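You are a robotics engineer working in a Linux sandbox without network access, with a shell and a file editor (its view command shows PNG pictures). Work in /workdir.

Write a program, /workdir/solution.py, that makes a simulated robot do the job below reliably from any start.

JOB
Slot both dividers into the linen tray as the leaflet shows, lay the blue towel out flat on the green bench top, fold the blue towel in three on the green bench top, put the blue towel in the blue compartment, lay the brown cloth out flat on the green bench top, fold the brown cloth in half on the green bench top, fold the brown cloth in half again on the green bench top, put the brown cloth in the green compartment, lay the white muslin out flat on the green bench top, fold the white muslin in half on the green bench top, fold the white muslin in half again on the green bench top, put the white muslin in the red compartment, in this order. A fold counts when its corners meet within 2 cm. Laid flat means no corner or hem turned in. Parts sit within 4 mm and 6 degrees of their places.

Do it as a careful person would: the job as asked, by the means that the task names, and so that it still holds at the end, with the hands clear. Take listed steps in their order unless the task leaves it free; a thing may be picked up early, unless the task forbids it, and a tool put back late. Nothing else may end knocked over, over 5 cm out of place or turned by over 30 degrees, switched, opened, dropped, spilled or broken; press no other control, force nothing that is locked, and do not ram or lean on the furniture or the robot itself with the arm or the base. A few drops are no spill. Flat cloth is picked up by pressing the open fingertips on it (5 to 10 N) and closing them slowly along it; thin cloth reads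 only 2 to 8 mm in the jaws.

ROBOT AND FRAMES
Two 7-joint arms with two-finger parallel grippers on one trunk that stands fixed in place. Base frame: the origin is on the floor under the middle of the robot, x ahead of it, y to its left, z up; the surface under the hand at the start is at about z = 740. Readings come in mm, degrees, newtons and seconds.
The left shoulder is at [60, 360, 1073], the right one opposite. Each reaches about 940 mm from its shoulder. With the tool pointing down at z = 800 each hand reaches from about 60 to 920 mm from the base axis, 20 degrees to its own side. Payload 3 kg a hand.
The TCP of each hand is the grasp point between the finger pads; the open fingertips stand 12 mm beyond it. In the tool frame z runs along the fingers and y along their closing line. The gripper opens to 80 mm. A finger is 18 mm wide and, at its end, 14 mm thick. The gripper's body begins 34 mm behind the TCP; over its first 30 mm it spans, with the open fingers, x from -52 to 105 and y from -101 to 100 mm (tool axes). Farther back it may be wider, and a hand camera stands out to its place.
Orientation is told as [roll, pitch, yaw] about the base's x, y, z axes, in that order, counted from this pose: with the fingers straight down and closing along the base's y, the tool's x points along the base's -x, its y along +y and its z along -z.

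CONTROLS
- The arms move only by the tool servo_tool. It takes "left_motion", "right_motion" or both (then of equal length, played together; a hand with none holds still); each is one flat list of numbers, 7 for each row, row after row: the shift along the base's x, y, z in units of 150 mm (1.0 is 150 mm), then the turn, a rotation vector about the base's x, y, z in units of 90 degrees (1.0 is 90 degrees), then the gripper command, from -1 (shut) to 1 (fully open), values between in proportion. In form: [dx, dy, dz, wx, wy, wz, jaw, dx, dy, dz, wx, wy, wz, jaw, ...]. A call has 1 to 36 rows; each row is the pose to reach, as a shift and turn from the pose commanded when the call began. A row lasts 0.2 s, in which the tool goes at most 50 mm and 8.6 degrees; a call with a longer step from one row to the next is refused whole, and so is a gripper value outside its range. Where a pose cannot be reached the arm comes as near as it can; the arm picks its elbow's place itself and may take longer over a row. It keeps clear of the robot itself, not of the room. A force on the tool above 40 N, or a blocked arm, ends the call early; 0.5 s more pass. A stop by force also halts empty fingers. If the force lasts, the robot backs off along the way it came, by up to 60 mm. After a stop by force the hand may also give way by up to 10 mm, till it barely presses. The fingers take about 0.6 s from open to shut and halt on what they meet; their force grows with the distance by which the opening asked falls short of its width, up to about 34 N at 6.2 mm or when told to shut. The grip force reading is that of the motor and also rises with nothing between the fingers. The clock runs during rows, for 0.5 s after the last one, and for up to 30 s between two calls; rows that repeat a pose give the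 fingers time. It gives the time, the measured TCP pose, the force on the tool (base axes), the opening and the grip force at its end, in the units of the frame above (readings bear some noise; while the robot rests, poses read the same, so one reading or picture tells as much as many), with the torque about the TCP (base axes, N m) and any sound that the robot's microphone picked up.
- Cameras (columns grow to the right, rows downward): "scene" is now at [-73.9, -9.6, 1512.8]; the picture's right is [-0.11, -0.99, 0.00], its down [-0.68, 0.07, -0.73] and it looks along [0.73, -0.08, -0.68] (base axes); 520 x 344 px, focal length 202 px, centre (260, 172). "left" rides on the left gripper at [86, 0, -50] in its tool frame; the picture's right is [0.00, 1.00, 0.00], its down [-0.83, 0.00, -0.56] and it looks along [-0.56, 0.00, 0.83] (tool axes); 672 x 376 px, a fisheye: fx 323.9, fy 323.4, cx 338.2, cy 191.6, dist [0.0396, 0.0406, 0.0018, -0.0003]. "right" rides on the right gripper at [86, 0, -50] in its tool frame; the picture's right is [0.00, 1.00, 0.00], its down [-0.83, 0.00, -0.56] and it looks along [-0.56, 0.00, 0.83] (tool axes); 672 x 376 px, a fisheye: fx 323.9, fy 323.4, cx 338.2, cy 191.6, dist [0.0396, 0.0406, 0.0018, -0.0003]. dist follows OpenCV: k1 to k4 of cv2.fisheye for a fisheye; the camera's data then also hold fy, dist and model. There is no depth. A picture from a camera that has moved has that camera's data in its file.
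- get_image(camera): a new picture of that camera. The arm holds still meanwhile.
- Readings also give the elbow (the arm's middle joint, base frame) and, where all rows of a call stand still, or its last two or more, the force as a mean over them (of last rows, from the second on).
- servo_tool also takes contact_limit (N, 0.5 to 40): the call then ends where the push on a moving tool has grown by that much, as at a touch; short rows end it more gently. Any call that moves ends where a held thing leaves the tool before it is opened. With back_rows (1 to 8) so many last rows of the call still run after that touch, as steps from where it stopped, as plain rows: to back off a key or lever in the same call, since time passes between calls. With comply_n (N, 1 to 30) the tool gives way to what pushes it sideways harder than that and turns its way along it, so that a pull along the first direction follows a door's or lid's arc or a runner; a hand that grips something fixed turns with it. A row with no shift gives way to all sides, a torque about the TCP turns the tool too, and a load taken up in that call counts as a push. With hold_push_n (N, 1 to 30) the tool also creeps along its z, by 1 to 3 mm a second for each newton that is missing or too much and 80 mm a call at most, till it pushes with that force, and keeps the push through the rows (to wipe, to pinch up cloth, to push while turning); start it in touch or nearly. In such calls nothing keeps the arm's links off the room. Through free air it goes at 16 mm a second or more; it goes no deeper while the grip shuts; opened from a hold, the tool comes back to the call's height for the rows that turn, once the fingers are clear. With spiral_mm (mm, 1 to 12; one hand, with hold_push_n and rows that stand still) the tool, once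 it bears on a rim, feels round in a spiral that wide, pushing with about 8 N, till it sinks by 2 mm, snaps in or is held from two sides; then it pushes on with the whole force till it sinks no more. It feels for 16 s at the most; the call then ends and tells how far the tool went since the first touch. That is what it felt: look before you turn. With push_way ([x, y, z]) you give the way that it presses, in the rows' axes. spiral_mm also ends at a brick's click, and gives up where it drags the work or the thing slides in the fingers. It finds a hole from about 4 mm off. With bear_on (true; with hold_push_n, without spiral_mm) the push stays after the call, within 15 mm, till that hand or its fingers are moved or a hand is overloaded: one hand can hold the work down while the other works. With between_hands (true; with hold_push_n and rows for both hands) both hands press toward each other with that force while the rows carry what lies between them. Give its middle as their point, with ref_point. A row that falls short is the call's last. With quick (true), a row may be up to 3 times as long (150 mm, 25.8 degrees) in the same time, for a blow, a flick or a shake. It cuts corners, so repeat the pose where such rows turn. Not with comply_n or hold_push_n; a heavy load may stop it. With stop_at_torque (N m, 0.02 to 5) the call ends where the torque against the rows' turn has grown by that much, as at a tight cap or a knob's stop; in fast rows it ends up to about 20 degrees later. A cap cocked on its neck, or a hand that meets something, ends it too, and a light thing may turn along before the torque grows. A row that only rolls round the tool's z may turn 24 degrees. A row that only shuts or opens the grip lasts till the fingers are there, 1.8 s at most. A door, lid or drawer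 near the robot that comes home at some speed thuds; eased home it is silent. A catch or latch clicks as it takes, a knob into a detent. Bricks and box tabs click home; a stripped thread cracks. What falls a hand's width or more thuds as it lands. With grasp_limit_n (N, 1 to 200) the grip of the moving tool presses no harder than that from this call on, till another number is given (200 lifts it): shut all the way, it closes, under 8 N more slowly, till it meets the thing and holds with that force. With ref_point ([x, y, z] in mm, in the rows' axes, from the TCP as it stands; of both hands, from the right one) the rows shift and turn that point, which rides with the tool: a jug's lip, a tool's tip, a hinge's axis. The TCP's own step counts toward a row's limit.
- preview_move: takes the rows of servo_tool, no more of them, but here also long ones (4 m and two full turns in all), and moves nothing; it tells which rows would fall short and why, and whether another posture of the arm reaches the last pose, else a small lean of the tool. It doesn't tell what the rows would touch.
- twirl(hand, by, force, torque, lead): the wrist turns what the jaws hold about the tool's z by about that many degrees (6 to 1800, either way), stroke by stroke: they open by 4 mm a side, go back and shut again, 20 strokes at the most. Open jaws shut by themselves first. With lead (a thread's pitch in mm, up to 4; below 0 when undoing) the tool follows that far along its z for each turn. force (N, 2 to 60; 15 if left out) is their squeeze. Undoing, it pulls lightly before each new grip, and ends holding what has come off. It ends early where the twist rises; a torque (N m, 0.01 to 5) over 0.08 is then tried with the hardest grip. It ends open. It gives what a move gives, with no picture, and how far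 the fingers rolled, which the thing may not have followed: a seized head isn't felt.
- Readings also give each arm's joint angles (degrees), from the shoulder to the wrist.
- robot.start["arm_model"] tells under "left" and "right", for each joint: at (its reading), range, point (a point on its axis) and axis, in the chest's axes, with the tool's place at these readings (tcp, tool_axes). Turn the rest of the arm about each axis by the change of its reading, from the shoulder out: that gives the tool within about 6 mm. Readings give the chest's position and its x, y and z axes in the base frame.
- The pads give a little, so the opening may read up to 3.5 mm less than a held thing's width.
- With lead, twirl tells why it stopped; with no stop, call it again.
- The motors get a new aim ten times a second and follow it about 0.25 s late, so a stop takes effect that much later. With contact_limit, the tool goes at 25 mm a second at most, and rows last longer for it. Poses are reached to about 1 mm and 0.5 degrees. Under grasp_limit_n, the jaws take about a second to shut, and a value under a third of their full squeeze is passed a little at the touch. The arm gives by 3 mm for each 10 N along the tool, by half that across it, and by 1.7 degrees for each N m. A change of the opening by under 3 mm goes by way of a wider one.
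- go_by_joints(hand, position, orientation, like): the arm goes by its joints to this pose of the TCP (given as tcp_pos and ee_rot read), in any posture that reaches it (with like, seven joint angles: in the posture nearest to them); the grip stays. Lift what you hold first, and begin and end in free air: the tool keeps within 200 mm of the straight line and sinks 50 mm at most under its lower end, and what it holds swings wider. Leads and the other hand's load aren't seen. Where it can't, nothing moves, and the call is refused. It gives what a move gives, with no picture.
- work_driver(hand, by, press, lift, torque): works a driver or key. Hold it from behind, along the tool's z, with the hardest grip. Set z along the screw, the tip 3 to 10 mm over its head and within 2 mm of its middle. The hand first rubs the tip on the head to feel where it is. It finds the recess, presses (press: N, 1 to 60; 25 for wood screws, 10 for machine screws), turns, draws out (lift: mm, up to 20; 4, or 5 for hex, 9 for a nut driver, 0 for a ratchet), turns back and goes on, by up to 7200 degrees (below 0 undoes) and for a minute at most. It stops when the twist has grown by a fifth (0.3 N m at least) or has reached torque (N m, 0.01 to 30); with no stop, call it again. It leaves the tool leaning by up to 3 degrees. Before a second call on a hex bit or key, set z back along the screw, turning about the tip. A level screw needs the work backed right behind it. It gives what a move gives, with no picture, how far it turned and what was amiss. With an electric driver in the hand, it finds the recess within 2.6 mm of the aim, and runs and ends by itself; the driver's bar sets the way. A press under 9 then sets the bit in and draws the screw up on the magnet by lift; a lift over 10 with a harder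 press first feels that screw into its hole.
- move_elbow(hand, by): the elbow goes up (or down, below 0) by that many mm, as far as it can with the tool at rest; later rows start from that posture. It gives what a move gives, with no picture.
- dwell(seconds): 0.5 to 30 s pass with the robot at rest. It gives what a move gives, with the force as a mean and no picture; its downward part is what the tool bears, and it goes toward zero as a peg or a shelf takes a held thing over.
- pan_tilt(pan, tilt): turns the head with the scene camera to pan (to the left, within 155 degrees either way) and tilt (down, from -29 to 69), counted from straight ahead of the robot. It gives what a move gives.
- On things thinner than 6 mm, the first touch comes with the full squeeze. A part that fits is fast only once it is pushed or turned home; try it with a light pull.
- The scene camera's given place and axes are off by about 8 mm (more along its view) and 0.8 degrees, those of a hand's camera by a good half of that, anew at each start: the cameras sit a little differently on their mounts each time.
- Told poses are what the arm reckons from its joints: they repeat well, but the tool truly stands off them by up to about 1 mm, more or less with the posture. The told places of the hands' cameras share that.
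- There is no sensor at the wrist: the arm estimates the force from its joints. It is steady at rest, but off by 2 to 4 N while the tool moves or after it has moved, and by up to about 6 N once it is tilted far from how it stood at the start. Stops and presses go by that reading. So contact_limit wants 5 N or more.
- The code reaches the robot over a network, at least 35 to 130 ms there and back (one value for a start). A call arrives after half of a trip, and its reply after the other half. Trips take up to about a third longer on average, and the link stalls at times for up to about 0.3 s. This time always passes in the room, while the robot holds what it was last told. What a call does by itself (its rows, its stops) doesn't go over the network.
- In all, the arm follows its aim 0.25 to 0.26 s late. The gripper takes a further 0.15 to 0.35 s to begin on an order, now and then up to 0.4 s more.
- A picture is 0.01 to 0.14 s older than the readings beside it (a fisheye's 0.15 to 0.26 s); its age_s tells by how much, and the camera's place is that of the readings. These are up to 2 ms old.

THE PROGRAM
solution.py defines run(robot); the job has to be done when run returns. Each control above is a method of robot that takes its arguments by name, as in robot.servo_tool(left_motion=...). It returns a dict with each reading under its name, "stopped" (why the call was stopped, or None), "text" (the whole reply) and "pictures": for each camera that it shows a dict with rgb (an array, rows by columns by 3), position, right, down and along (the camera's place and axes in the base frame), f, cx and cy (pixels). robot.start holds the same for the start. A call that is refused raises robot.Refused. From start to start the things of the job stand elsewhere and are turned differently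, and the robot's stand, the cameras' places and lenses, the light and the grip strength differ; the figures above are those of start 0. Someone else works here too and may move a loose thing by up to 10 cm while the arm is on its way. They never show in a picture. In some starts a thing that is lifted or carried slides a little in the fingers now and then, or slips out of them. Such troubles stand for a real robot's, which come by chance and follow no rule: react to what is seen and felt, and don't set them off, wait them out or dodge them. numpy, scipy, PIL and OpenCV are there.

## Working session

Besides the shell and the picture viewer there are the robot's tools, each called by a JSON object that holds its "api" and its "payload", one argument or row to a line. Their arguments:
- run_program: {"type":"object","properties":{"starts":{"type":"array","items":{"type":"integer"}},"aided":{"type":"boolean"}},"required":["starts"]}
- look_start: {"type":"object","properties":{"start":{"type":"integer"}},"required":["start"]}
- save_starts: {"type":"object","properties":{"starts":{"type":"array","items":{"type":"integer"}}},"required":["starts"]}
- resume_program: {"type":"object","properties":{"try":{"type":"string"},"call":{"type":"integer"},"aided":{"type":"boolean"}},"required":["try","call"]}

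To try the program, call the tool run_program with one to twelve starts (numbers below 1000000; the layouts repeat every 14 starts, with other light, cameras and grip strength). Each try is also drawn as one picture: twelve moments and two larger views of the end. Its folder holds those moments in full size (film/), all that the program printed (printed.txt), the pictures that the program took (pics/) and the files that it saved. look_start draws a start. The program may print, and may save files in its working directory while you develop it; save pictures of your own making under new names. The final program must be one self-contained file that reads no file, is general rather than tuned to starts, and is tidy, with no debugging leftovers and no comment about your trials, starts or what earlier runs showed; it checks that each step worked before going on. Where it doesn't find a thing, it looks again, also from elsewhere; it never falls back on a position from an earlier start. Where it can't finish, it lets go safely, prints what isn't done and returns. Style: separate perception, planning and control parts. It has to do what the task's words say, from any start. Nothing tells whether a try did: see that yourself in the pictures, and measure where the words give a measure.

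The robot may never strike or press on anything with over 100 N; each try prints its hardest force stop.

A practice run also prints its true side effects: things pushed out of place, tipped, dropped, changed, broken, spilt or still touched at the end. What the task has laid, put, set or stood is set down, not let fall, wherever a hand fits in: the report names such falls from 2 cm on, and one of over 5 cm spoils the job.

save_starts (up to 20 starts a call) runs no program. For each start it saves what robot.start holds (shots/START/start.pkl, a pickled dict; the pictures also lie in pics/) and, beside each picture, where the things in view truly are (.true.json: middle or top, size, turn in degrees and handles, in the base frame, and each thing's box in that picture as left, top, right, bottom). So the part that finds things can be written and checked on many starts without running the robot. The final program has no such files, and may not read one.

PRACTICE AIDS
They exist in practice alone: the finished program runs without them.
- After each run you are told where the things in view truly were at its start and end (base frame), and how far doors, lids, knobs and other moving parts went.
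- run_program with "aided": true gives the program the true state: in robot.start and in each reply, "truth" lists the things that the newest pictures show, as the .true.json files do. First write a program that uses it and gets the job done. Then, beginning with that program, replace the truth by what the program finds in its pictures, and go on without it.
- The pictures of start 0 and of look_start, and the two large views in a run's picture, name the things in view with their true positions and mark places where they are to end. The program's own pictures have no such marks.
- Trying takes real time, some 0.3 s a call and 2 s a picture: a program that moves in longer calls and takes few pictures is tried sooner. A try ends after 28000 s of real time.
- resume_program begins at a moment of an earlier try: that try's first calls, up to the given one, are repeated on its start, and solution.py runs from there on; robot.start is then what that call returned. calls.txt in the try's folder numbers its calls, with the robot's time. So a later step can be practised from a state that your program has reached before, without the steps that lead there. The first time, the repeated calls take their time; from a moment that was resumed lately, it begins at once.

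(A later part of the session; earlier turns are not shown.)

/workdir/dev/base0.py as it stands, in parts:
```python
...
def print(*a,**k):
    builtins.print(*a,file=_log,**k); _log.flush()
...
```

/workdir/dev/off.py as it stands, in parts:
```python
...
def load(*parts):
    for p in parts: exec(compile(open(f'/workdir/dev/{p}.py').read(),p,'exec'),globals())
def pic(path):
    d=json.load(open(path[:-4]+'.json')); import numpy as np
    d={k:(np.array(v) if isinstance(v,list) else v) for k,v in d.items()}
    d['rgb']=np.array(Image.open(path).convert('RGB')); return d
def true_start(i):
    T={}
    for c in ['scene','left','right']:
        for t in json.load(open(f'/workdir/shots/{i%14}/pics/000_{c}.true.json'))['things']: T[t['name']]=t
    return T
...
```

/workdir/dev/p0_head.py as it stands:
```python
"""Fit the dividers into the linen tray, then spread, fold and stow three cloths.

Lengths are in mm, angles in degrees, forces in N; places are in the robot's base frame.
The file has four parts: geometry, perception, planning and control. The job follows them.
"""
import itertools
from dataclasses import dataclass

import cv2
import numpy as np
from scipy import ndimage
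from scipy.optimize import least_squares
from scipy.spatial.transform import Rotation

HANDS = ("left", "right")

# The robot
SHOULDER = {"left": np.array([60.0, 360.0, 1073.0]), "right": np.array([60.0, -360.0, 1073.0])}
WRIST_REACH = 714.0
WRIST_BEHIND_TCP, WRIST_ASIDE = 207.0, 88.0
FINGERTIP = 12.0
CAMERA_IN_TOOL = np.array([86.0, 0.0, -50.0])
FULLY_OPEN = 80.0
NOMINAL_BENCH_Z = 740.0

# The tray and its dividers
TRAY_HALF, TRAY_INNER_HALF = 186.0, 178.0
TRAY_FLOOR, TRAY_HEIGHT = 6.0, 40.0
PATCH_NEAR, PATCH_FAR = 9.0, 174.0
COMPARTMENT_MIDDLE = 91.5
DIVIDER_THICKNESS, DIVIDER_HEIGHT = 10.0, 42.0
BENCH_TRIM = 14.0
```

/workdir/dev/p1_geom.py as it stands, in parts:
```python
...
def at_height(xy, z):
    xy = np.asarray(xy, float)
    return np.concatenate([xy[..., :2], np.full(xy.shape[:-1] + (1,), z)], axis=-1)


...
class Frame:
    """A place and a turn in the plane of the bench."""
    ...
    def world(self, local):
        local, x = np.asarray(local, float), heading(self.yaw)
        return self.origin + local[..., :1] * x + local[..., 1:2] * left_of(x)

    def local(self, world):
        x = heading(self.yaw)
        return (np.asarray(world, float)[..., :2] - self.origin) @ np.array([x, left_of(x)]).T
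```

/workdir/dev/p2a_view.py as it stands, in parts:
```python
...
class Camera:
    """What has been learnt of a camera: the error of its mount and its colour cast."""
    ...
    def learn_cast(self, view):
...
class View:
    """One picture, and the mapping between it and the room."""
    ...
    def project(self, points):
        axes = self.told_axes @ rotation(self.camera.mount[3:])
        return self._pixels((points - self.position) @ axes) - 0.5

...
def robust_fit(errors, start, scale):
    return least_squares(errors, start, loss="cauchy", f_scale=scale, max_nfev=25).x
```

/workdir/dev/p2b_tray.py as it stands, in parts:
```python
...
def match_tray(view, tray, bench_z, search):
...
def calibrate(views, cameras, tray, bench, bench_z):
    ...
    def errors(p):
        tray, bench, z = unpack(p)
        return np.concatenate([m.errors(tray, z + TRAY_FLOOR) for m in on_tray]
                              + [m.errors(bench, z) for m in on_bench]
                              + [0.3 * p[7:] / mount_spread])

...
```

```bash
cd /workdir/dev; cat base0.py off.py t_cal.py mont.py
```

```text
import numpy as np, cv2, time, pickle
from scipy.spatial.transform import Rotation as Rot
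R0 = np.diag([-1.0, 1.0, -1.0])
def rpy(r, p, y): return Rot.from_euler('xyz', [r, p, y], degrees=True).as_matrix() @ R0
def tool(yaw=0, pitch=0, roll=0): return rpy(roll, pitch, yaw)
class Ctl:
    def __init__(s, robot):
        s.r = robot; s.last = robot.start; s.cmd = {}; s.jaw = {}
        for h in ('left', 'right'):
            s.sync(h); s.jaw[h] = s.last[h + '_grip_width'] / 40 - 1
            s.jaw[h] = float(np.clip(s.jaw[h], -1, 1))
            if s.last[h+'_finger_force']>5: s.jaw[h]=-1.0
    def pose(s, h): return np.array(s.last[h + '_tcp_pos'], float), rpy(*s.last[h + '_ee_rot'])
    def sync(s, h): s.cmd[h] = s.pose(h)
    def move(s, step=45, rstep=8, hold=0, minrows=1, **kw):
        tg = {h: kw.pop(h) for h in ('left', 'right') if h in kw}
        n = minrows; T = {}
        for h, t in tg.items():
            p0, Ra = s.cmd[h]
            p = p0 if t[0] is None else np.array(t[0], float)
            R = Ra if len(t) < 2 or t[1] is None else t[1]
            j = s.jaw[h] if len(t) < 3 or t[2] is None else t[2] / 40 - 1
            rv = Rot.from_matrix(R @ Ra.T).as_rotvec()
            T[h] = (p0, Ra, p, rv, j, s.jaw[h])
            n = max(n, int(np.ceil(np.linalg.norm(p - p0) / step)), int(np.ceil(np.degrees(np.linalg.norm(rv)) / rstep)))
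        fr = [(i + 1) / n for i in range(n)] + [1.0] * hold
        while fr:
            part, fr = fr[:36], fr[36:]
            a = dict(kw); end = {}
            for h, (p0, Ra, p, rv, j, j0) in T.items():
                rows = []
                for f in part:
                    q = p0 + f * (p - p0); Q = Rot.from_rotvec(rv * f).as_matrix() @ Ra
                    rows += list((q - s.cmd[h][0]) / 150) + list(Rot.from_matrix(Q @ s.cmd[h][1].T).as_rotvec() / (np.pi / 2)) + [j0 + f * (j - j0)]
                a[h + '_motion'] = [float(x) for x in rows]; end[h] = (q, Q); s.jaw[h] = rows[-1]
            t0=time.time()
            s.last = s.r.servo_tool(**a)
            s.dt=time.time()-t0
            for h in T:
                s.cmd[h] = end[h]
                if s.last['stopped'] or np.linalg.norm(s.pose(h)[0] - end[h][0]) > 8 or 'hold_push_n' in kw: s.sync(h)
            if s.last['stopped']: break
        return s.last
    def show(s, tag=''):
        L = s.last
        print(tag, 't', L['t'], 'wall %.1f'%s.dt, 'stop', L['stopped'], *[f"| {h[0]} {L[h+'_tcp_pos']} {L[h+'_ee_rot']} F{L[h+'_ft_force']} w{L[h+'_grip_width']} g{L[h+'_finger_force']}" for h in ('left', 'right')])
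    def pic(s, cam):
        r = s.r.get_image(camera=cam)
        return r['pictures'][cam]
TZ=740.0
def truth(c,name):
    for t in c.truth_all.values():
        if t['name']==name: return t
def upd(c,r):
    if not hasattr(c,'truth_all'): c.truth_all={}
    tr=r.get('truth')
    if tr is None: return
    for t in (tr['things'] if isinstance(tr,dict) else tr): c.truth_all[t['name']]=t
def snap(c,cam,name=None):
    r=c.r.get_image(camera=cam); upd(c,r)
    if name:
        t=truth(c,name); print('   ',cam,name,np.array(t['own_corners']).astype(int).tolist(),t['lies_open'],t['top_z'])
    return r['pictures'][cam]
def look_at(campos,target,yaw_hint=None):
    """tool pose so that camera at campos looks at target, picture right horizontal"""
    a=np.array(target,float)-campos; a/=np.linalg.norm(a)
    if yaw_hint is None: yaw_hint=np.degrees(np.arctan2(a[1],a[0]))
    r=np.array([-np.sin(np.radians(yaw_hint)),np.cos(np.radians(yaw_hint)),0]); r-=a*(a@r); r/=np.linalg.norm(r)
    d=np.cross(a,r)
    C=np.array([[0,1,0],[-0.8266,0,-0.5628],[-0.5628,0,0.8266]]).T
    R=np.stack([r,d,a],1)@C.T
    R=Rot.from_matrix(R).as_matrix()
    return np.array(campos,float)-R@np.array([86,0,-50.]),R
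def pinch(c,h,xy,yaw,op=40,push=7,rows=8,pitch=0):
    R=tool(yaw,pitch)
    c.move(**{h:([xy[0],xy[1],TZ+80],R,op)})
    c.move(**{h:([xy[0],xy[1],TZ+16],R,op)},step=25); c.show('down')
    c.move(**{h:(None,None,op)},minrows=4,hold_push_n=push); c.show('push')
    c.move(**{h:(None,None,0)},minrows=rows,hold=2,hold_push_n=push); c.show('shut')
import builtins
_log=open('log.txt','w')
def print(*a,**k):
    builtins.print(*a,file=_log,**k); _log.flush()
def sh(c,h,tag):
    L=c.last
    print(f"  {tag:8s} t{L['t']:.1f} z{L[h+'_tcp_pos'][2]} F{L[h+'_ft_force']} w{L[h+'_grip_width']} g{L[h+'_finger_force']} {(L['stopped'] or '')[:60]}")
import json,glob,os,pickle,sys,time
from PIL import Image
def load(*parts):
    for p in parts: exec(compile(open(f'/workdir/dev/{p}.py').read(),p,'exec'),globals())
def pic(path):
    d=json.load(open(path[:-4]+'.json')); import numpy as np
    d={k:(np.array(v) if isinstance(v,list) else v) for k,v in d.items()}
    d['rgb']=np.array(Image.open(path).convert('RGB')); return d
def true_start(i):
    T={}
    for c in ['scene','left','right']:
        for t in json.load(open(f'/workdir/shots/{i%14}/pics/000_{c}.true.json'))['things']: T[t['name']]=t
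    return T
def save(path,im):
    import numpy as np
    Image.fromarray(np.clip(im,0,255).astype('uint8')).save(path)
exec(open('/workdir/dev/off.py').read()); load('p0_head','p1_geom','p2a_view','p2b_tray')
np.set_printoptions(precision=2,suppress=True,linewidth=200)
def calib(run,sel=None):
    cams={h:Camera() for h in HANDS}; V={}
    for h in HANDS:
        V[h]=[View(pic(f),cams[h],80) for f in sorted(glob.glob(f'{run}/pics/*_{h}.png'))[1:]]
        cams[h].learn_cast(V[h][0])
    tray=spot_tray(V['right'][0],740); bench=spot_bench(V['left'][0],740)
    views=[V[h][k] for h in HANDS for k in (sel[h] if sel else range(6))]
    t0=time.time(); r=calibrate(views,list(cams.values()),tray,bench,740)
    return cams,V,tray,bench,r,time.time()-t0
if __name__=='__main__':
  for i in (0,1,3,8,12,13):
    for sel in (None,dict(left=[0,2,4],right=[0,1,3,4])):
        cams,V,t,b,(tray,bench,z,e),dt=calib(f'runs/008_start{i}',sel)
        T=true_start(i); tc=np.array([755.5,T['red compartment']['top'][1]-91.5])
        print(i,'rough',t.origin-tc,round(t.yaw,1),b.origin.round(),b.yaw,'| tray',tray.origin-tc,'%.2f'%tray.yaw,'bench',bench.origin,'%.2f z%.2f e%.2f %.0fs'%(bench.yaw,z,e,dt),'\n      ',cams['left'].mount,cams['right'].mount)
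    # per-edge residual in mm
    out={}
    for v in V['right'][:6]:
        for name,m in zip(PATCHES,match_tray(v,tray,z,3)):
            er=m.errors(tray,z+6)
            for l,e in zip(m.local,er):
                k=('x',round(l[0])) if min(abs(abs(l[0])-PATCH_FAR),abs(abs(l[0])-PATCH_NEAR))<1e-6 else ('y',round(l[1]))
                out.setdefault((name[0],)+k,[]).append(e)
    print('      ',' '.join(f'{k[0]}{k[1]}{k[2]}:{np.median(v):.2f}' for k,v in sorted(out.items())))
import sys
from PIL import Image, ImageDraw
# usage: mont.py out cols scale files...
out,cols,sc=sys.argv[1],int(sys.argv[2]),float(sys.argv[3])
fs=sys.argv[4:]
ims=[Image.open(f).convert('RGB') for f in fs]
w=int(max(i.width for i in ims)*sc); h=int(max(i.height for i in ims)*sc)
W=Image.new('RGB',(cols*w,((len(ims)+cols-1)//cols)*h))
for k,im in enumerate(ims):
    im=im.resize((int(im.width*sc),int(im.height*sc)),Image.LANCZOS)
    ImageDraw.Draw(im).text((2,2),fs[k].split('/')[-1][:-4],fill=(255,255,0))
    W.paste(im,((k%cols)*w,(k//cols)*h))
W.save(out)
```

```bash
cd /workdir; ls runs/008_start0/pics | head -40; python3 dev/mont.py v/m.png 3 0.75 runs/008_start0/pics/*_right.png; ls start0 start0/pics; cat runs/008_start0/pics/$(ls runs/008_start0/pics | grep right.json | head -2 | tail -1)
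```

```text
000_left.json
000_left.png
000_right.json
000_right.png
000_scene.json
000_scene.png
002_left.json
002_left.png
003_right.json
003_right.png
005_left.json
005_left.png
006_right.json
006_right.png
009_left.json
009_left.png
010_right.json
010_right.png
012_left.json
012_left.png
013_right.json
013_right.png
015_left.json
015_left.png
016_right.json
016_right.png
019_left.json
019_left.png
020_right.json
020_right.png
022_right.json
022_right.png
024_right.json
024_right.png
start0:
pics

start0/pics:
000_left.json
000_left.png
000_right.json
000_right.png
000_scene.json
000_scene.png
{"position": [599.9, -398.6, 1199.5], "right": [0.0002, 1.0, -0.0038], "down": [0.9382, 0.0011, 0.346], "along": [0.346, -0.0036, -0.9382], "f": 323.9, "cx": 338.2, "cy": 191.6, "fy": 323.4, "dist": [0.0396, 0.0406, 0.0018, -0.0003], "model": "fisheye", "age_s": 0.2}
```

View /workdir/v/m.png

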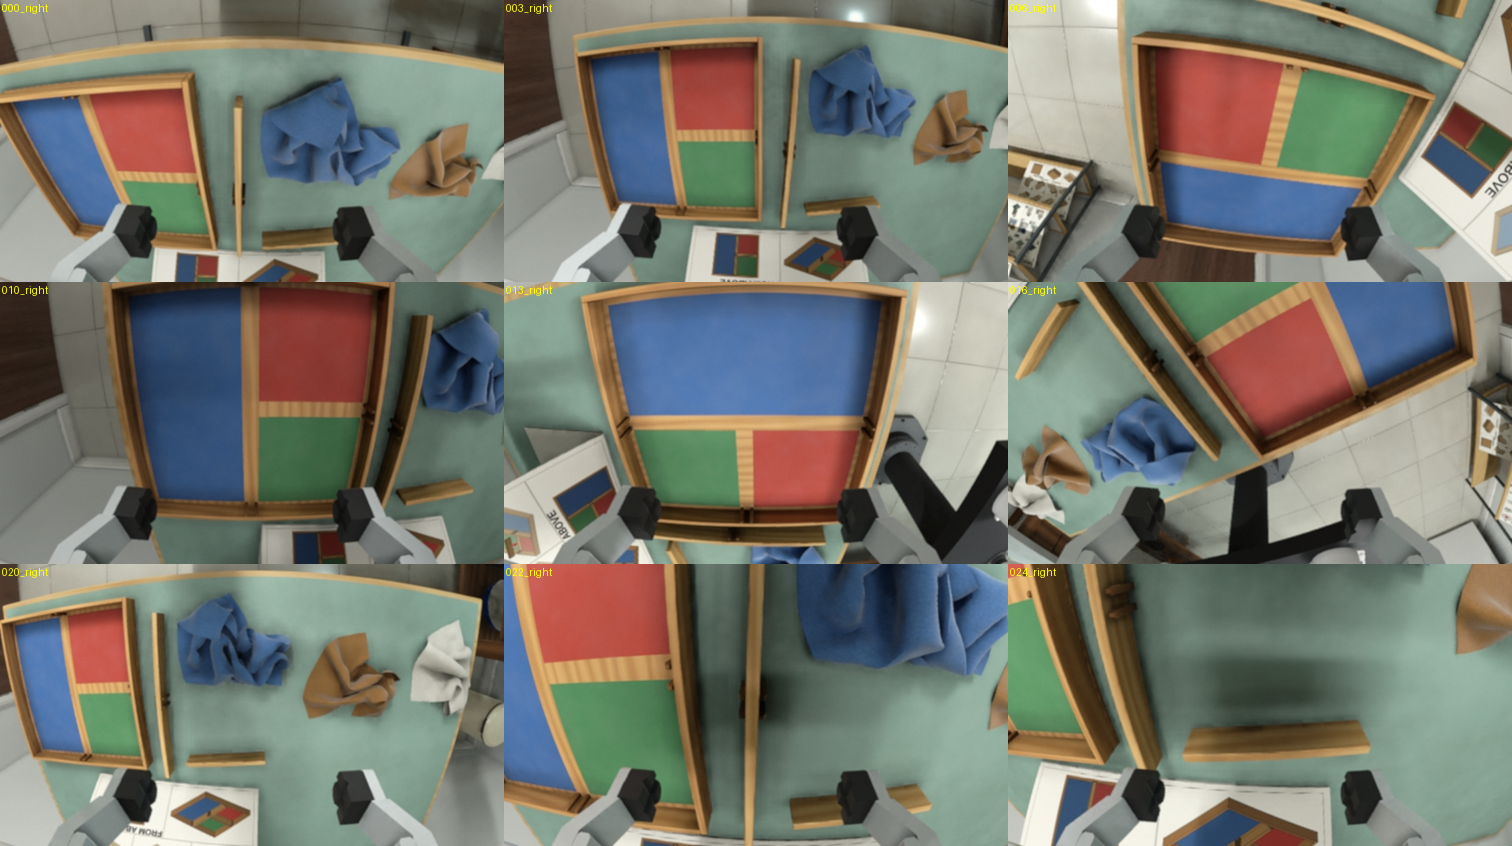

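```bash
cd /workdir; cat > dev/t_cal2.py <<'EOF'
exec(open('/workdir/dev/off.py').read()); load('p0_head','p1_geom','p2a_view','p2b_tray')
np.set_printoptions(precision=2,suppress=True,linewidth=200)
PATCH_NEAR,PATCH_FAR=11.,172.
PATCHES = {"red patch": (-PATCH_FAR, -PATCH_NEAR, PATCH_NEAR, PATCH_FAR),
           "green patch": (PATCH_NEAR, PATCH_FAR, PATCH_NEAR, PATCH_FAR),
           "blue patch": (-PATCH_FAR, PATCH_FAR, -PATCH_FAR, -PATCH_NEAR)}
print(json.dumps(true_start(0)['red compartment'])); print([ (k,v.get('top',v.get('centre')),v.get('size')) for k,v in true_start(0).items()])
for i in (0,1,3,8,12,13):
    run=f'runs/008_start{i}'
    cam=Camera(); V=[View(pic(f),cam,80) for f in sorted(glob.glob(f'{run}/pics/*_right.png'))[1:]]
    cam.learn_cast(V[0])
    T=true_start(i); tc=np.array([755.5,T['red compartment']['top'][1]-91.5]); tray=Frame(tc,0.)
    p=np.zeros(6+2+3+2)
    def errors(p):
        cam.mount=p[:6]; out=[]
        fr=Frame(tc+p[8:10],p[10])
        for m in M:
            if len(m.local)==0: continue
            l=m.local.copy()
            for d in (0,1):
                a=np.abs(l[:,d]); s=np.sign(l[:,d])
                near=np.abs(a-PATCH_NEAR)<1e-6; far=np.abs(a-PATCH_FAR)<1e-6
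                l[near,d]+=s[near]*p[6]; l[far,d]+=s[far]*p[7]
            px=m.view.project(at_height(fr.world(l),746.))+p[11:13]*0
            out.append(np.sum((px-m.pixels)*m.normals,1))
        return np.concatenate(out+[0.3*p[:6]/[4,4,4,.45,.45,.45],p[11:13]])
    for s in (15,6,3):
        cam.mount=p[:6]
        M=[m for v in V[:6] for m in match_tray(v,tray,740,s)]
        p=robust_fit(errors,p,s/8)
    e=errors(p)
    print(i,p[:6],'near %.2f far %.2f'%(PATCH_NEAR+p[6],PATCH_FAR+p[7]),p[8:11],'e %.2f n %d'%(np.median(abs(e)),len(e)))
EOF
python3 dev/t_cal2.py
```

```text
{"name": "red compartment", "top": [664.0, -483.0, 746.0], "size": [173.0, 173.0], "yaw": -90.0}
[('long divider', [783.0, -336.0, 761.0], [22.0, 354.0, 42.0]), ('short divider', [917.0, -207.0, 761.0], [10.0, 171.0, 42.0]), ('blue towel', [682.0, -182.0, 758.0], None), ('green bench top', [913.0, -195.0, 740.0], [1190.0, 760.0]), ('blue compartment', [756.0, -666.0, 746.0], [173.0, 356.0]), ('brown cloth', [751.0, 73.0, 757.0], None), ('green compartment', [847.0, -483.0, 746.0], [173.0, 173.0]), ('white muslin', [728.0, 319.0, 756.0], None), ('red compartment', [664.0, -483.0, 746.0], [173.0, 173.0]), ('linen tray', [756.0, -575.0, 760.0], [372.0, 372.0, 40.0]), ('gift box left front ear', [623.0, -359.0, 581.0], None), ('gift box left side', [623.0, -257.0, 581.0], None)]
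0 [ 5.2   4.19 -0.91 -0.2  -0.3   0.04] near 12.34 far 170.84 [ 0.66  0.07 -0.15] e 0.14 n 1189
1 [ 5.93 -2.79 -2.74 -0.63  0.18  0.26] near 12.07 far 170.82 [-0.16  0.7  -0.02] e 0.13 n 1201
3 [ 3.3  -5.03 -7.13 -0.5  -0.45  0.18] near 12.02 far 170.94 [ 1.39  0.13 -0.07] e 0.13 n 1150
8 [-3.55 -3.9   5.15 -0.52 -0.14 -0.  ] near 12.02 far 170.51 [ 0.62 -3.22 -0.12] e 0.18 n 1150
12 [ 1.96  0.05 -0.79 -0.24 -0.01  0.44] near 12.09 far 171.07 [ 1.84 -0.19 -0.17] e 0.17 n 1194
13 [-3.58 -6.07 13.97  0.19 -0.26  0.32] near 12.25 far 170.65 [ 0.81 -1.87 -0.1 ] e 0.15 n 1162
```

```bash
cd /workdir; sed -i 's/PATCH_NEAR, PATCH_FAR = 9.0, 174.0/PATCH_NEAR, PATCH_FAR = 12.0, 171.0/' dev/p0_head.py; cat > dev/t_cal2.py <<'EOF'
exec(open('/workdir/dev/off.py').read()); load('p0_head','p1_geom','p2a_view','p2b_tray')
np.set_printoptions(precision=2,suppress=True,linewidth=200)
for i in (0,1,3,8,12,13):
  for mode in (0,1,2):
    run=f'runs/008_start{i}'
    cam=Camera(); V=[View(pic(f),cam,80) for f in sorted(glob.glob(f'{run}/pics/*_right.png'))[1:]]
    cam.learn_cast(V[0])
    T=true_start(i); tc=np.array([755.5,T['red compartment']['top'][1]-91.5]); tray=Frame(tc,0.)
    p=np.zeros(6+3+1+4)
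    def errors(p,per=False):
        cam.mount=p[:6]; out=[]
        fr=Frame(tc+p[6:8],p[8])
        for m in M:
            if len(m.local)==0: out.append(np.zeros(0)); continue
            px=m.view.project(at_height(fr.world(m.local),746.+p[9]))
            c=np.array([m.view.picture['cx'],m.view.picture['cy']])
            r2=np.sum((px-c)**2,1)[:,None]/324**2
            px=c+(px-c)*(1+p[10]/100+p[11]/100*r2)+p[12:14]
            out.append(np.sum((px-m.pixels)*m.normals,1))
        if per: return out
        return np.concatenate(out+[0.3*p[:6]/[4,4,4,.45,.45,.45],p[10:]*[[100,100,100,100],[.1,100,100,100],[.1,.1,.05,.05]][mode]])
    for s in (15,6,3):
        cam.mount=p[:6]
        M=[m for v in V[:6] for m in match_tray(v,tray,740,s)]
        p=robust_fit(errors,p,s/8)
    e=errors(p); o=errors(p,True)
    print(i,p[:6],p[6:10],p[10:],'e %.3f'%(np.median(abs(e))),np.array([np.median(abs(np.concatenate(o[3*k:3*k+3]))) for k in range(6)]))
  print(T['linen tray'], V[0].picture['f'],V[0].picture['cx'],V[0].picture['dist'])
EOF
python3 dev/t_cal2.py
```

```text
0 [ 5.17  5.11 -3.02 -0.21 -0.31  0.07] [ 0.78 -0.07 -0.18  2.05] [-0. -0. -0.  0.] e 0.179 [0.27 0.2  0.15 0.16 0.14 0.23]
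0 [ 5.05  5.14 -2.78 -0.21 -0.29  0.07] [ 0.79 -0.05 -0.17  2.06] [-0.06 -0.   -0.    0.  ] e 0.176 [0.26 0.19 0.14 0.17 0.15 0.22]
0 [ 4.83  3.84 -2.01 -0.63 -0.62  0.03] [ 0.68  0.   -0.15  0.6 ] [-0.03 -0.23 -2.01  1.54] e 0.154 [0.18 0.33 0.13 0.14 0.15 0.16]
{'name': 'linen tray', 'centre': [756.0, -575.0, 760.0], 'size': [372.0, 372.0, 40.0], 'yaw': -90.0, 'tilt': 0, 'foot_top_z': [740.0, 780.0], 'box': [-14, 95, 293, 335]} 323.9 338.2 [ 0.04  0.04  0.   -0.  ]
1 [ 5.76 -3.83 -1.18 -0.64  0.21  0.24] [-0.22  0.72  0.01 -2.1 ] [-0. -0. -0.  0.] e 0.137 [0.18 0.18 0.11 0.15 0.11 0.12]
1 [ 5.77 -3.83 -1.18 -0.64  0.21  0.24] [-0.22  0.72  0.01 -2.11] [ 0. -0. -0.  0.] e 0.139 [0.18 0.18 0.11 0.16 0.1  0.12]
1 [ 5.09 -3.97 -1.31 -0.75 -0.07  0.22] [-0.21  0.77  0.02 -2.25] [ 0.14 -0.28 -2.15  0.5 ] e 0.117 [0.14 0.17 0.1  0.12 0.1  0.09]
{'name': 'linen tray', 'centre': [756.0, -475.0, 760.0], 'size': [372.0, 372.0, 40.0], 'yaw': -90.0, 'tilt': 0, 'foot_top_z': [740.0, 780.0], 'box': [39, 147, 361, 359]} 323.9 338.2 [ 0.04  0.04  0.   -0.  ]
3 [ 3.23 -4.73 -7.76 -0.49 -0.44  0.18] [ 1.45  0.1  -0.07  0.59] [-0. -0. -0. -0.] e 0.131 [0.15 0.16 0.13 0.13 0.08 0.13]
3 [ 2.88 -4.6  -6.95 -0.48 -0.39  0.18] [ 1.45  0.13 -0.05  0.64] [-0.21 -0.   -0.   -0.  ] e 0.126 [0.14 0.16 0.12 0.14 0.09 0.11]
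3 [ 2.56 -4.86 -7.4  -0.46 -0.65  0.19] [ 1.43  0.14 -0.07  0.45] [-0.02 -0.1  -1.75 -0.25] e 0.111 [0.12 0.14 0.12 0.11 0.12 0.07]
{'name': 'linen tray', 'centre': [756.0, -575.0, 760.0], 'size': [372.0, 372.0, 40.0], 'yaw': -90.0, 'tilt': 0, 'foot_top_z': [740.0, 780.0], 'box': [63, 116, 342, 326]} 323.9 338.2 [ 0.04  0.04  0.   -0.  ]
8 [-3.99 -4.15  3.69 -0.61 -0.1   0.03] [ 0.78 -3.5  -0.14  0.32] [ 0. -0. -0.  0.] e 0.197 [0.2  0.15 0.15 0.3  0.26 0.19]
8 [-3.28 -4.37  2.33 -0.67 -0.21  0.05] [ 0.77 -3.52 -0.17  0.67] [ 0.24 -0.   -0.    0.  ] e 0.192 [0.21 0.15 0.14 0.23 0.22 0.17]
8 [-2.12 -4.34  2.1  -1.14 -0.23 -0.03] [ 0.89 -3.14 -0.12  0.39] [ 0.36 -0.2   1.18  2.52] e 0.137 [0.14 0.15 0.11 0.14 0.13 0.13]Traceback (most recent call last):
  File "/workdir/dev/t_cal2.py", line 28, in <module>
    print(T['linen tray'], V[0].picture['f'],V[0].picture['cx'],V[0].picture['dist'])
          ~^^^^^^^^^^^^^^
KeyError: 'linen tray'
```

```bash
cd /workdir; ls runs/008_start8; python3 - <<'EOF'
exec(open('/workdir/dev/off.py').read())
for i in range(14):
    T=true_start(i)
    print(i,[(k[:6],v.get('top',v.get('centre')),v.get('yaw')) for k,v in T.items() if k in('linen tray','red compartment','green compartment','blue compartment','green bench top')])
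EOF
head -c 1500 runs/008_start8/log.txt
```

```text
calls.txt
film
film.png
log.txt
pics
printed.txt
solution.py
0 [('green ', [913.0, -195.0, 740.0], -90.0), ('blue c', [756.0, -666.0, 746.0], -90.0), ('green ', [847.0, -483.0, 746.0], -90.0), ('red co', [664.0, -483.0, 746.0], -90.0), ('linen ', [756.0, -575.0, 760.0], -90.0)]
1 [('blue c', [756.0, -566.0, 746.0], -90.0), ('green ', [847.0, -383.0, 746.0], -90.0), ('red co', [664.0, -383.0, 746.0], -90.0), ('linen ', [756.0, -475.0, 760.0], -90.0)]
2 [('green ', [913.0, -195.0, 740.0], -90.0), ('blue c', [756.0, -666.0, 746.0], -90.0), ('green ', [847.0, -483.0, 746.0], -90.0), ('red co', [664.0, -483.0, 746.0], -90.0)]
3 [('green ', [913.0, -195.0, 740.0], -90.0), ('blue c', [756.0, -666.0, 746.0], -90.0), ('green ', [847.0, -483.0, 746.0], -90.0), ('red co', [664.0, -483.0, 746.0], -90.0), ('linen ', [756.0, -575.0, 760.0], -90.0)]
4 [('green ', [913.0, -195.0, 740.0], -90.0), ('blue c', [756.0, -666.0, 746.0], -90.0), ('green ', [847.0, -483.0, 746.0], -90.0), ('red co', [664.0, -483.0, 746.0], -90.0), ('linen ', [756.0, -575.0, 760.0], -90.0)]
5 [('green ', [913.0, -195.0, 740.0], -90.0), ('blue c', [756.0, -666.0, 746.0], -90.0), ('green ', [847.0, -483.0, 746.0], -90.0), ('red co', [664.0, -483.0, 746.0], -90.0)]
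6 [('green ', [913.0, -245.0, 740.0], -90.0), ('blue c', [756.0, -716.0, 746.0], -90.0), ('green ', [847.0, -533.0, 746.0], -90.0), ('red co', [664.0, -533.0, 746.0], -90.0)]
7 [('green ', [913.0, -195.0, 740.0], -90.0), ('blue c', [756.0, -666.0, 746.0], -90.0), ('green ', [847.0, -483.0, 746.0], -90.0), ('red co', [664.0, -483.0, 746.0], -90.0)]
8 [('green ', [913.0, -195.0, 740.0], -90.0), ('blue c', [756.0, -666.0, 746.0], -90.0), ('green ', [847.0, -483.0, 746.0], -90.0), ('red co', [664.0, -483.0, 746.0], -90.0)]
9 [('green ', [913.0, -95.0, 740.0], -90.0), ('blue c', [756.0, -566.0, 746.0], -90.0), ('green ', [847.0, -383.0, 746.0], -90.0), ('red co', [664.0, -383.0, 746.0], -90.0), ('linen ', [756.0, -475.0, 760.0], -90.0)]
10 [('green ', [913.0, -195.0, 740.0], -90.0), ('blue c', [756.0, -666.0, 746.0], -90.0), ('green ', [847.0, -483.0, 746.0], -90.0), ('red co', [664.0, -483.0, 746.0], -90.0)]
11 [('green ', [913.0, -195.0, 740.0], -90.0), ('blue c', [756.0, -666.0, 746.0], -90.0), ('green ', [847.0, -483.0, 746.0], -90.0), ('red co', [664.0, -483.0, 746.0], -90.0), ('linen ', [756.0, -575.0, 760.0], -90.0)]
12 [('blue c', [756.0, -716.0, 746.0], -90.0), ('green ', [847.0, -533.0, 746.0], -90.0), ('red co', [664.0, -533.0, 746.0], -90.0)]
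13 [('green ', [913.0, -195.0, 740.0], -90.0), ('blue c', [756.0, -666.0, 746.0], -90.0), ('green ', [847.0, -483.0, 746.0], -90.0), ('red co', [664.0, -483.0, 746.0], -90.0), ('linen ', [756.0, -575.0, 760.0], -90.0)]
 t 1.7 wall 2.3 stop None | l [671.1, 199.9, 1131.4] [-0.2, 14.0, -0.3] F[0.3, 0.0, -0.3] w80.0 g0.1 | r [671.3, -400.2, 1130.9] [0.0, 13.7, 0.1] F[-0.5, -1.7, -0.9] w80.0 g0.1
 t 4.2 wall 3.6 stop None | l [654.5, 215.5, 1000.6] [0.1, 0.2, -80.1] F[0.0, 0.5, -0.1] w80.0 g0.1 | r [715.1, -415.1, 979.5] [0.1, 0.2, -80.2] F[-1.1, 2.0, -0.5] w80.0 g0.1
 t 6.6 wall 3.7 stop None | l [654.7, -86.0, 1050.1] [0.0, 0.0, -49.9] F[-0.3, 0.5, -0.5] w80.0 g0.1 | r [713.4, -575.5, 1013.1] [0.0, 12.2, 0.0] F[0.1, -0.3, -1.5] w80.0 g0.1
 t 8.9 wall 3.9 stop None | l [617.0, 200.1, 918.5] [0.0, 25.0, -0.1] F[-1.1, 0.3, -0.9] w80.0 g0.0 | r [739.9, -659.0, 983.1] [0.0, 5.2, 90.0] F[0.1, 0.7, -1.2] w80.0 g0.1
 t 11.5 wall 4.1 stop None | l [625.3, 205.0, 999.9] [-0.1, 0.0, 100.2] F[-1.3, -0.5, -0.2] w80.0 g0.1 | r [725.7, -476.9, 1009.8] [0.1, 0.2, 149.7] F[0.0, 0.2, -0.7] w80.0 g0.0
 t 14.8 wall 5.4 stop None | l [709.1, 150.6, 1148.7] [0.0, 16.0, 0.1] F[0.0, 0.3, -1.3] w80.0 g0.0 | r [709.2, -149.3, 1148.5] [-0.1, 16.1, 0.0] F[-1.1, -0.9, -0.8] w80.0 g0.0
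 t 17.0 wall 2.8 stop None | l [709.0, 150.1, 1148.4] [0.0, 16.0, 0.1] F[-1.2, 0.3, -1.5] w80.0 g0.0 | r [776.0, -335.4, 886.1] [0.0, 10.0, 0.2] F[-1.1, 0.5, -0.8] w80.0 g0.1
 t 18.7 wall 2.8 stop None | l [709.0, 150.6, 1148.0] [0.0, 16.1, 0.0] F[-1.4, -0.6, -0.4] w80.0 g0.1 | r [848.5, -224.0, 881.2] [0.0, 1.8, 0.1] F[-0.4, 1.1, -1.0] w80.0 g0.0
```

```bash
cd /workdir; sed -n 87,200p runs/007_start1/solution.py; head -60 runs/007_start1/log.txt; echo; sed -n 87,200p runs/006_start2/solution.py
```

```text
def run(robot):
    c = Ctl(robot); h='left'; upd(c,robot.start)
    rng=np.random.default_rng(int(robot.start['left_tcp_pos'][0]*10))
    def rows(ws,dz=0,**kw):
        t0=c.last['t']
        c.last=robot.servo_tool(left_motion=sum([[0,0,dz/150,0,0,0,w/40-1] for w in ws],[]),**kw); c.jaw[h]=ws[-1]/40-1
        return f"{c.last['t']-t0:.1f}s/w{c.last['left_grip_width']}/g{c.last['left_finger_force']:.0f}/F{c.last['left_ft_force'][2]:.0f}"+(c.last['stopped'] or '')[:50]
    name='brown cloth'
    for trial in range(8):
        snap(c,'scene')
        t=truth(c,name); K=np.array(t['own_corners']); ce=np.array(t['centre']); k=2
        d=ce[:2]-K[k,:2]; d/=np.linalg.norm(d)
        perp=trial%2
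        op=rng.choice([30,45,60]); off=rng.choice([5,12,20])+(10 if perp else op/2-15); hp=rng.integers(2); push=rng.choice([5,8]); nr=rng.choice([1,1,6])
        yaw=(np.degrees(np.arctan2(d[1],d[0]))-(0 if perp else 90)+45)%180-45
        xy=K[k,:2]+d*off
        c.move(left=([*xy,775] if trial else [*xy,820],tool(yaw),op)); c.move(left=([*xy,755],tool(yaw),op))
        a=rows([op]*3,hold_push_n=push)
        kw=dict(hold_push_n=push) if hp else {}
        b=rows([op*(1-(i+1)/nr) for i in range(nr)],**kw)
        if c.last['left_finger_force']<15:
            b+=' again '+rows([0])
            m=rng.integers(3)
            b+=f' retry{m} '+(rows([0],grasp_limit_n=60+trial) if m==0 else rows([5,0]) if m==1 else rows([3,0]))
        c.sync(h); p=c.pose(h)[0]
        c.move(left=(p+[0,0,30],None,0)); snap(c,'scene')
        print(f'perp{perp} op{op} off{off} hp{hp} push{push} nr{nr}:',a,'>',b,'lift w',c.last['left_grip_width'],(np.array(truth(c,name)['own_corners'][k])-c.pose(h)[0]).round(), (c.last['stopped'] or '')[:40])
        c.move(left=([*(K[k,:2]+d*(off+4)),760],None,0)); c.move(left=(None,None,op)); c.move(left=(c.cmd[h][0]+[0,0,25],None,op))
perp0 op30 off12.0 hp1 push8 nr1: 1.2s/w29.9/g0/F9 > 5.7s/w1.8/g6/F9 again 0.8s/w1.8/g6/F9 retry0 0.8s/w1.8/g6/F9 lift w 1.8 [ -3. -10. -24.] 
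perp1 op30 off30 hp1 push8 nr1: 1.4s/w29.9/g0/F9 > 1.4s/w1.8/g45/F8 lift w 1.8 [-19.  -5.   0.] 
perp0 op60 off27.0 hp0 push5 nr1: 1.3s/w59.8/g0/F6 > 2.6s/w2.6/g19/F12 lift w 2.6 [-14.   4. -30.] 
perp1 op45 off22 hp1 push8 nr6: 1.2s/w45.0/g0/F8 > 7.4s/w2.3/g45/F12 lift w 1.8 [-24.   2.  -8.] 
perp0 op30 off5.0 hp0 push5 nr1: 1.2s/w30.2/g0/F6 > 1.2s/w1.6/g45/F5 lift w 1.6 [-0. -3. -9.] 
perp1 op30 off30 hp0 push8 nr6: 1.2s/w30.4/g0/F8 > 2.7s/w2.1/g45/F8 lift w 2.1 [-34.   1. -17.] 
perp0 op45 off19.5 hp1 push8 nr6: 1.3s/w44.2/g0/F7 > 6.8s/w2.1/g15/F7 again 0.8s/w2.1/g15/F7 retry2 2.1s/w1.8/g45/F1 lift w 1.8 [ 0. -6. 12.] 
perp1 op30 off30 hp1 push5 nr1: 1.2s/w30.4/g0/F6 > 5.6s/w2.6/g6/F5 again 0.8s/w2.6/g6/F5 retry2 1.7s/w2.1/g45/F0 lift w 2.1 [-23.  17. -10.] 

def run(robot):
    c = Ctl(robot); h='left'
    print('wall',time.time())
    def rows(ws,**kw):
        t0=c.last['t']
        c.last=robot.servo_tool(left_motion=sum([[0,0,0,0,0,0,w/40-1] for w in ws],[]),**kw); c.jaw[h]=ws[-1]/40-1
        return f"{c.last['t']-t0:.1f}s/w{c.last['left_grip_width']}/g{c.last['left_finger_force']:.0f}"
    for place in ('air','table'):
        if place=='table':
            c.move(left=([570,120,820],tool(0),50)); c.move(left=([570,120,756],tool(0),50))
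            c.move(left=(None,None,50),minrows=4,hold_push_n=6); sh(c,h,'push')
        for op in (80,50,40,30,20,10):
            out=[]
            for rep in range(4):
                kw=dict(hold_push_n=6) if place=='table' and rep%2 else {}
                a=rows([op]); b=rows([0],**kw)
                if c.last['left_finger_force']<15:
                    b+=' retry '+(rows([0],grasp_limit_n=60) if rep<2 else rows([5,0]))
                    if rep<2: b+=' '+rows([0],grasp_limit_n=200)
                out.append(a+' > '+b)
            print(place,op,' | '.join(out))
    print(c.last['text'])
    print('wall',time.time())
```

```bash
cd /workdir; python3 - <<'EOF'
s=open('dev/p2b_tray.py').read()
s=s.replace("+ [0.3 * p[7:] / mount_spread])","+ [0.3 * p[7:] / mount_spread])")
open('dev/p2b_tray.py','w').write(s)
s=open('dev/t_cal.py').read()
s=s[:s.index("    # per-edge")]
open('dev/t_cal.py','w').write(s)
EOF
python3 dev/t_cal.py
```

```text
0 rough [-5.96 -1.4 ] 0.0 [542. 386.] -0.5 | tray [ 0.77 -0.05] -0.16 bench [541.08 390.54] -0.04 z741.59 e0.17 1s 
       [-1.83  2.47  1.25 -0.2   0.51 -0.1 ] [ 5.18  4.92 -2.58 -0.21 -0.31  0.05]
0 rough [-5.96 -1.4 ] 0.0 [542. 386.] -0.5 | tray [ 0.79 -0.1 ] -0.17 bench [540.91 391.06] -0.03 z740.55 e0.15 0s 
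       [-2.14  2.99  1.5  -0.09  0.54 -0.11] [ 5.17  4.24 -1.7  -0.22 -0.3   0.03]
1 rough [-2.06 -6.94] 0.1 [546. 493.] -0.5 | tray [-0.2   0.62] -0.06 bench [539.78 490.92] -0.01 z739.29 e0.18 1s 
       [-2.8  -2.42  1.74 -0.19  0.01 -0.44] [ 5.93 -3.54 -2.3  -0.7   0.17  0.3 ]
1 rough [-2.06 -6.94] 0.1 [546. 493.] -0.5 | tray [-0.2   0.63] -0.06 bench [539.79 491.05] -0.02 z739.82 e0.17 1s 
       [-2.7  -1.28  0.83 -0.11 -0.01 -0.46] [ 5.71 -3.07 -2.8  -0.67  0.21  0.29]
3 rough [6.56 2.83] 0.1 [542. 385.] 0.0 | tray [1.53 0.13] -0.02 bench [540.53 393.06] 0.05 z740.97 e0.13 1s 
       [ 6.28  5.45  2.22  0.24 -0.27 -0.14] [ 3.1  -4.07 -8.15 -0.42 -0.42  0.14]
3 rough [6.56 2.83] 0.1 [542. 385.] 0.0 | tray [1.56 0.27] 0.03 bench [539.31 391.18] 0.12 z738.31 e0.12 0s 
       [ 5.06  0.63  5.52  0.01 -0.22 -0.26] [ 2.46 -5.7  -5.75 -0.47 -0.33  0.1 ]
8 rough [-2.27  0.75] 0.2 [551. 391.] 0.0 | tray [ 0.82 -3.57] -0.12 bench [541.42 394.88] -0.06 z742.10 e0.21 1s 
       [ 2.91 -3.   -4.01  0.23 -0.34 -0.07] [-4.07 -2.34  2.19 -0.45 -0.09  0.  ]
8 rough [-2.27  0.75] 0.2 [551. 391.] 0.0 | tray [ 0.99 -3.46] 0.00 bench [539.1  392.38] 0.09 z739.56 e0.19 1s 
       [ 2.37 -8.25 -0.45  0.03 -0.37 -0.3 ] [-3.81 -4.49  4.52 -0.59 -0.1  -0.18]
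12 rough [ 1.83 -0.84] 1.2 [531. 346.] 0.5 | tray [ 1.87 -0.1 ] -0.09 bench [540.14 343.98] 0.10 z739.70 e0.17 1s 
       [ 0.67 -0.54 15.26 -0.33 -0.28  0.01] [ 1.96  0.26 -0.37 -0.19  0.    0.35]
12 rough [ 1.83 -0.84] 1.2 [531. 346.] 0.5 | tray [ 1.93 -0.16] -0.00 bench [539.53 342.16] 0.12 z738.23 e0.15 0s 
       [-0.84 -4.92 17.8  -0.6  -0.24 -0.07] [ 2.26 -0.74  0.78 -0.23 -0.    0.21]
13 rough [6.39 1.39] 0.2 [545. 388.] 0.0 | tray [ 0.86 -1.86] -0.00 bench [539.31 396.5 ] 0.07 z737.09 e0.19 1s 
       [ 2.05 -1.18 -1.77 -0.21  0.03 -0.12] [-3.99 -7.38 15.9   0.2  -0.19  0.23]
13 rough [6.39 1.39] 0.2 [545. 388.] 0.0 | tray [ 1.01 -1.78] 0.03 bench [539.16 395.53] 0.09 z736.59 e0.18 1s 
       [ 2.58 -3.28 -0.85 -0.36  0.01 -0.16] [-4.69 -8.   16.36  0.14 -0.09  0.22]
```

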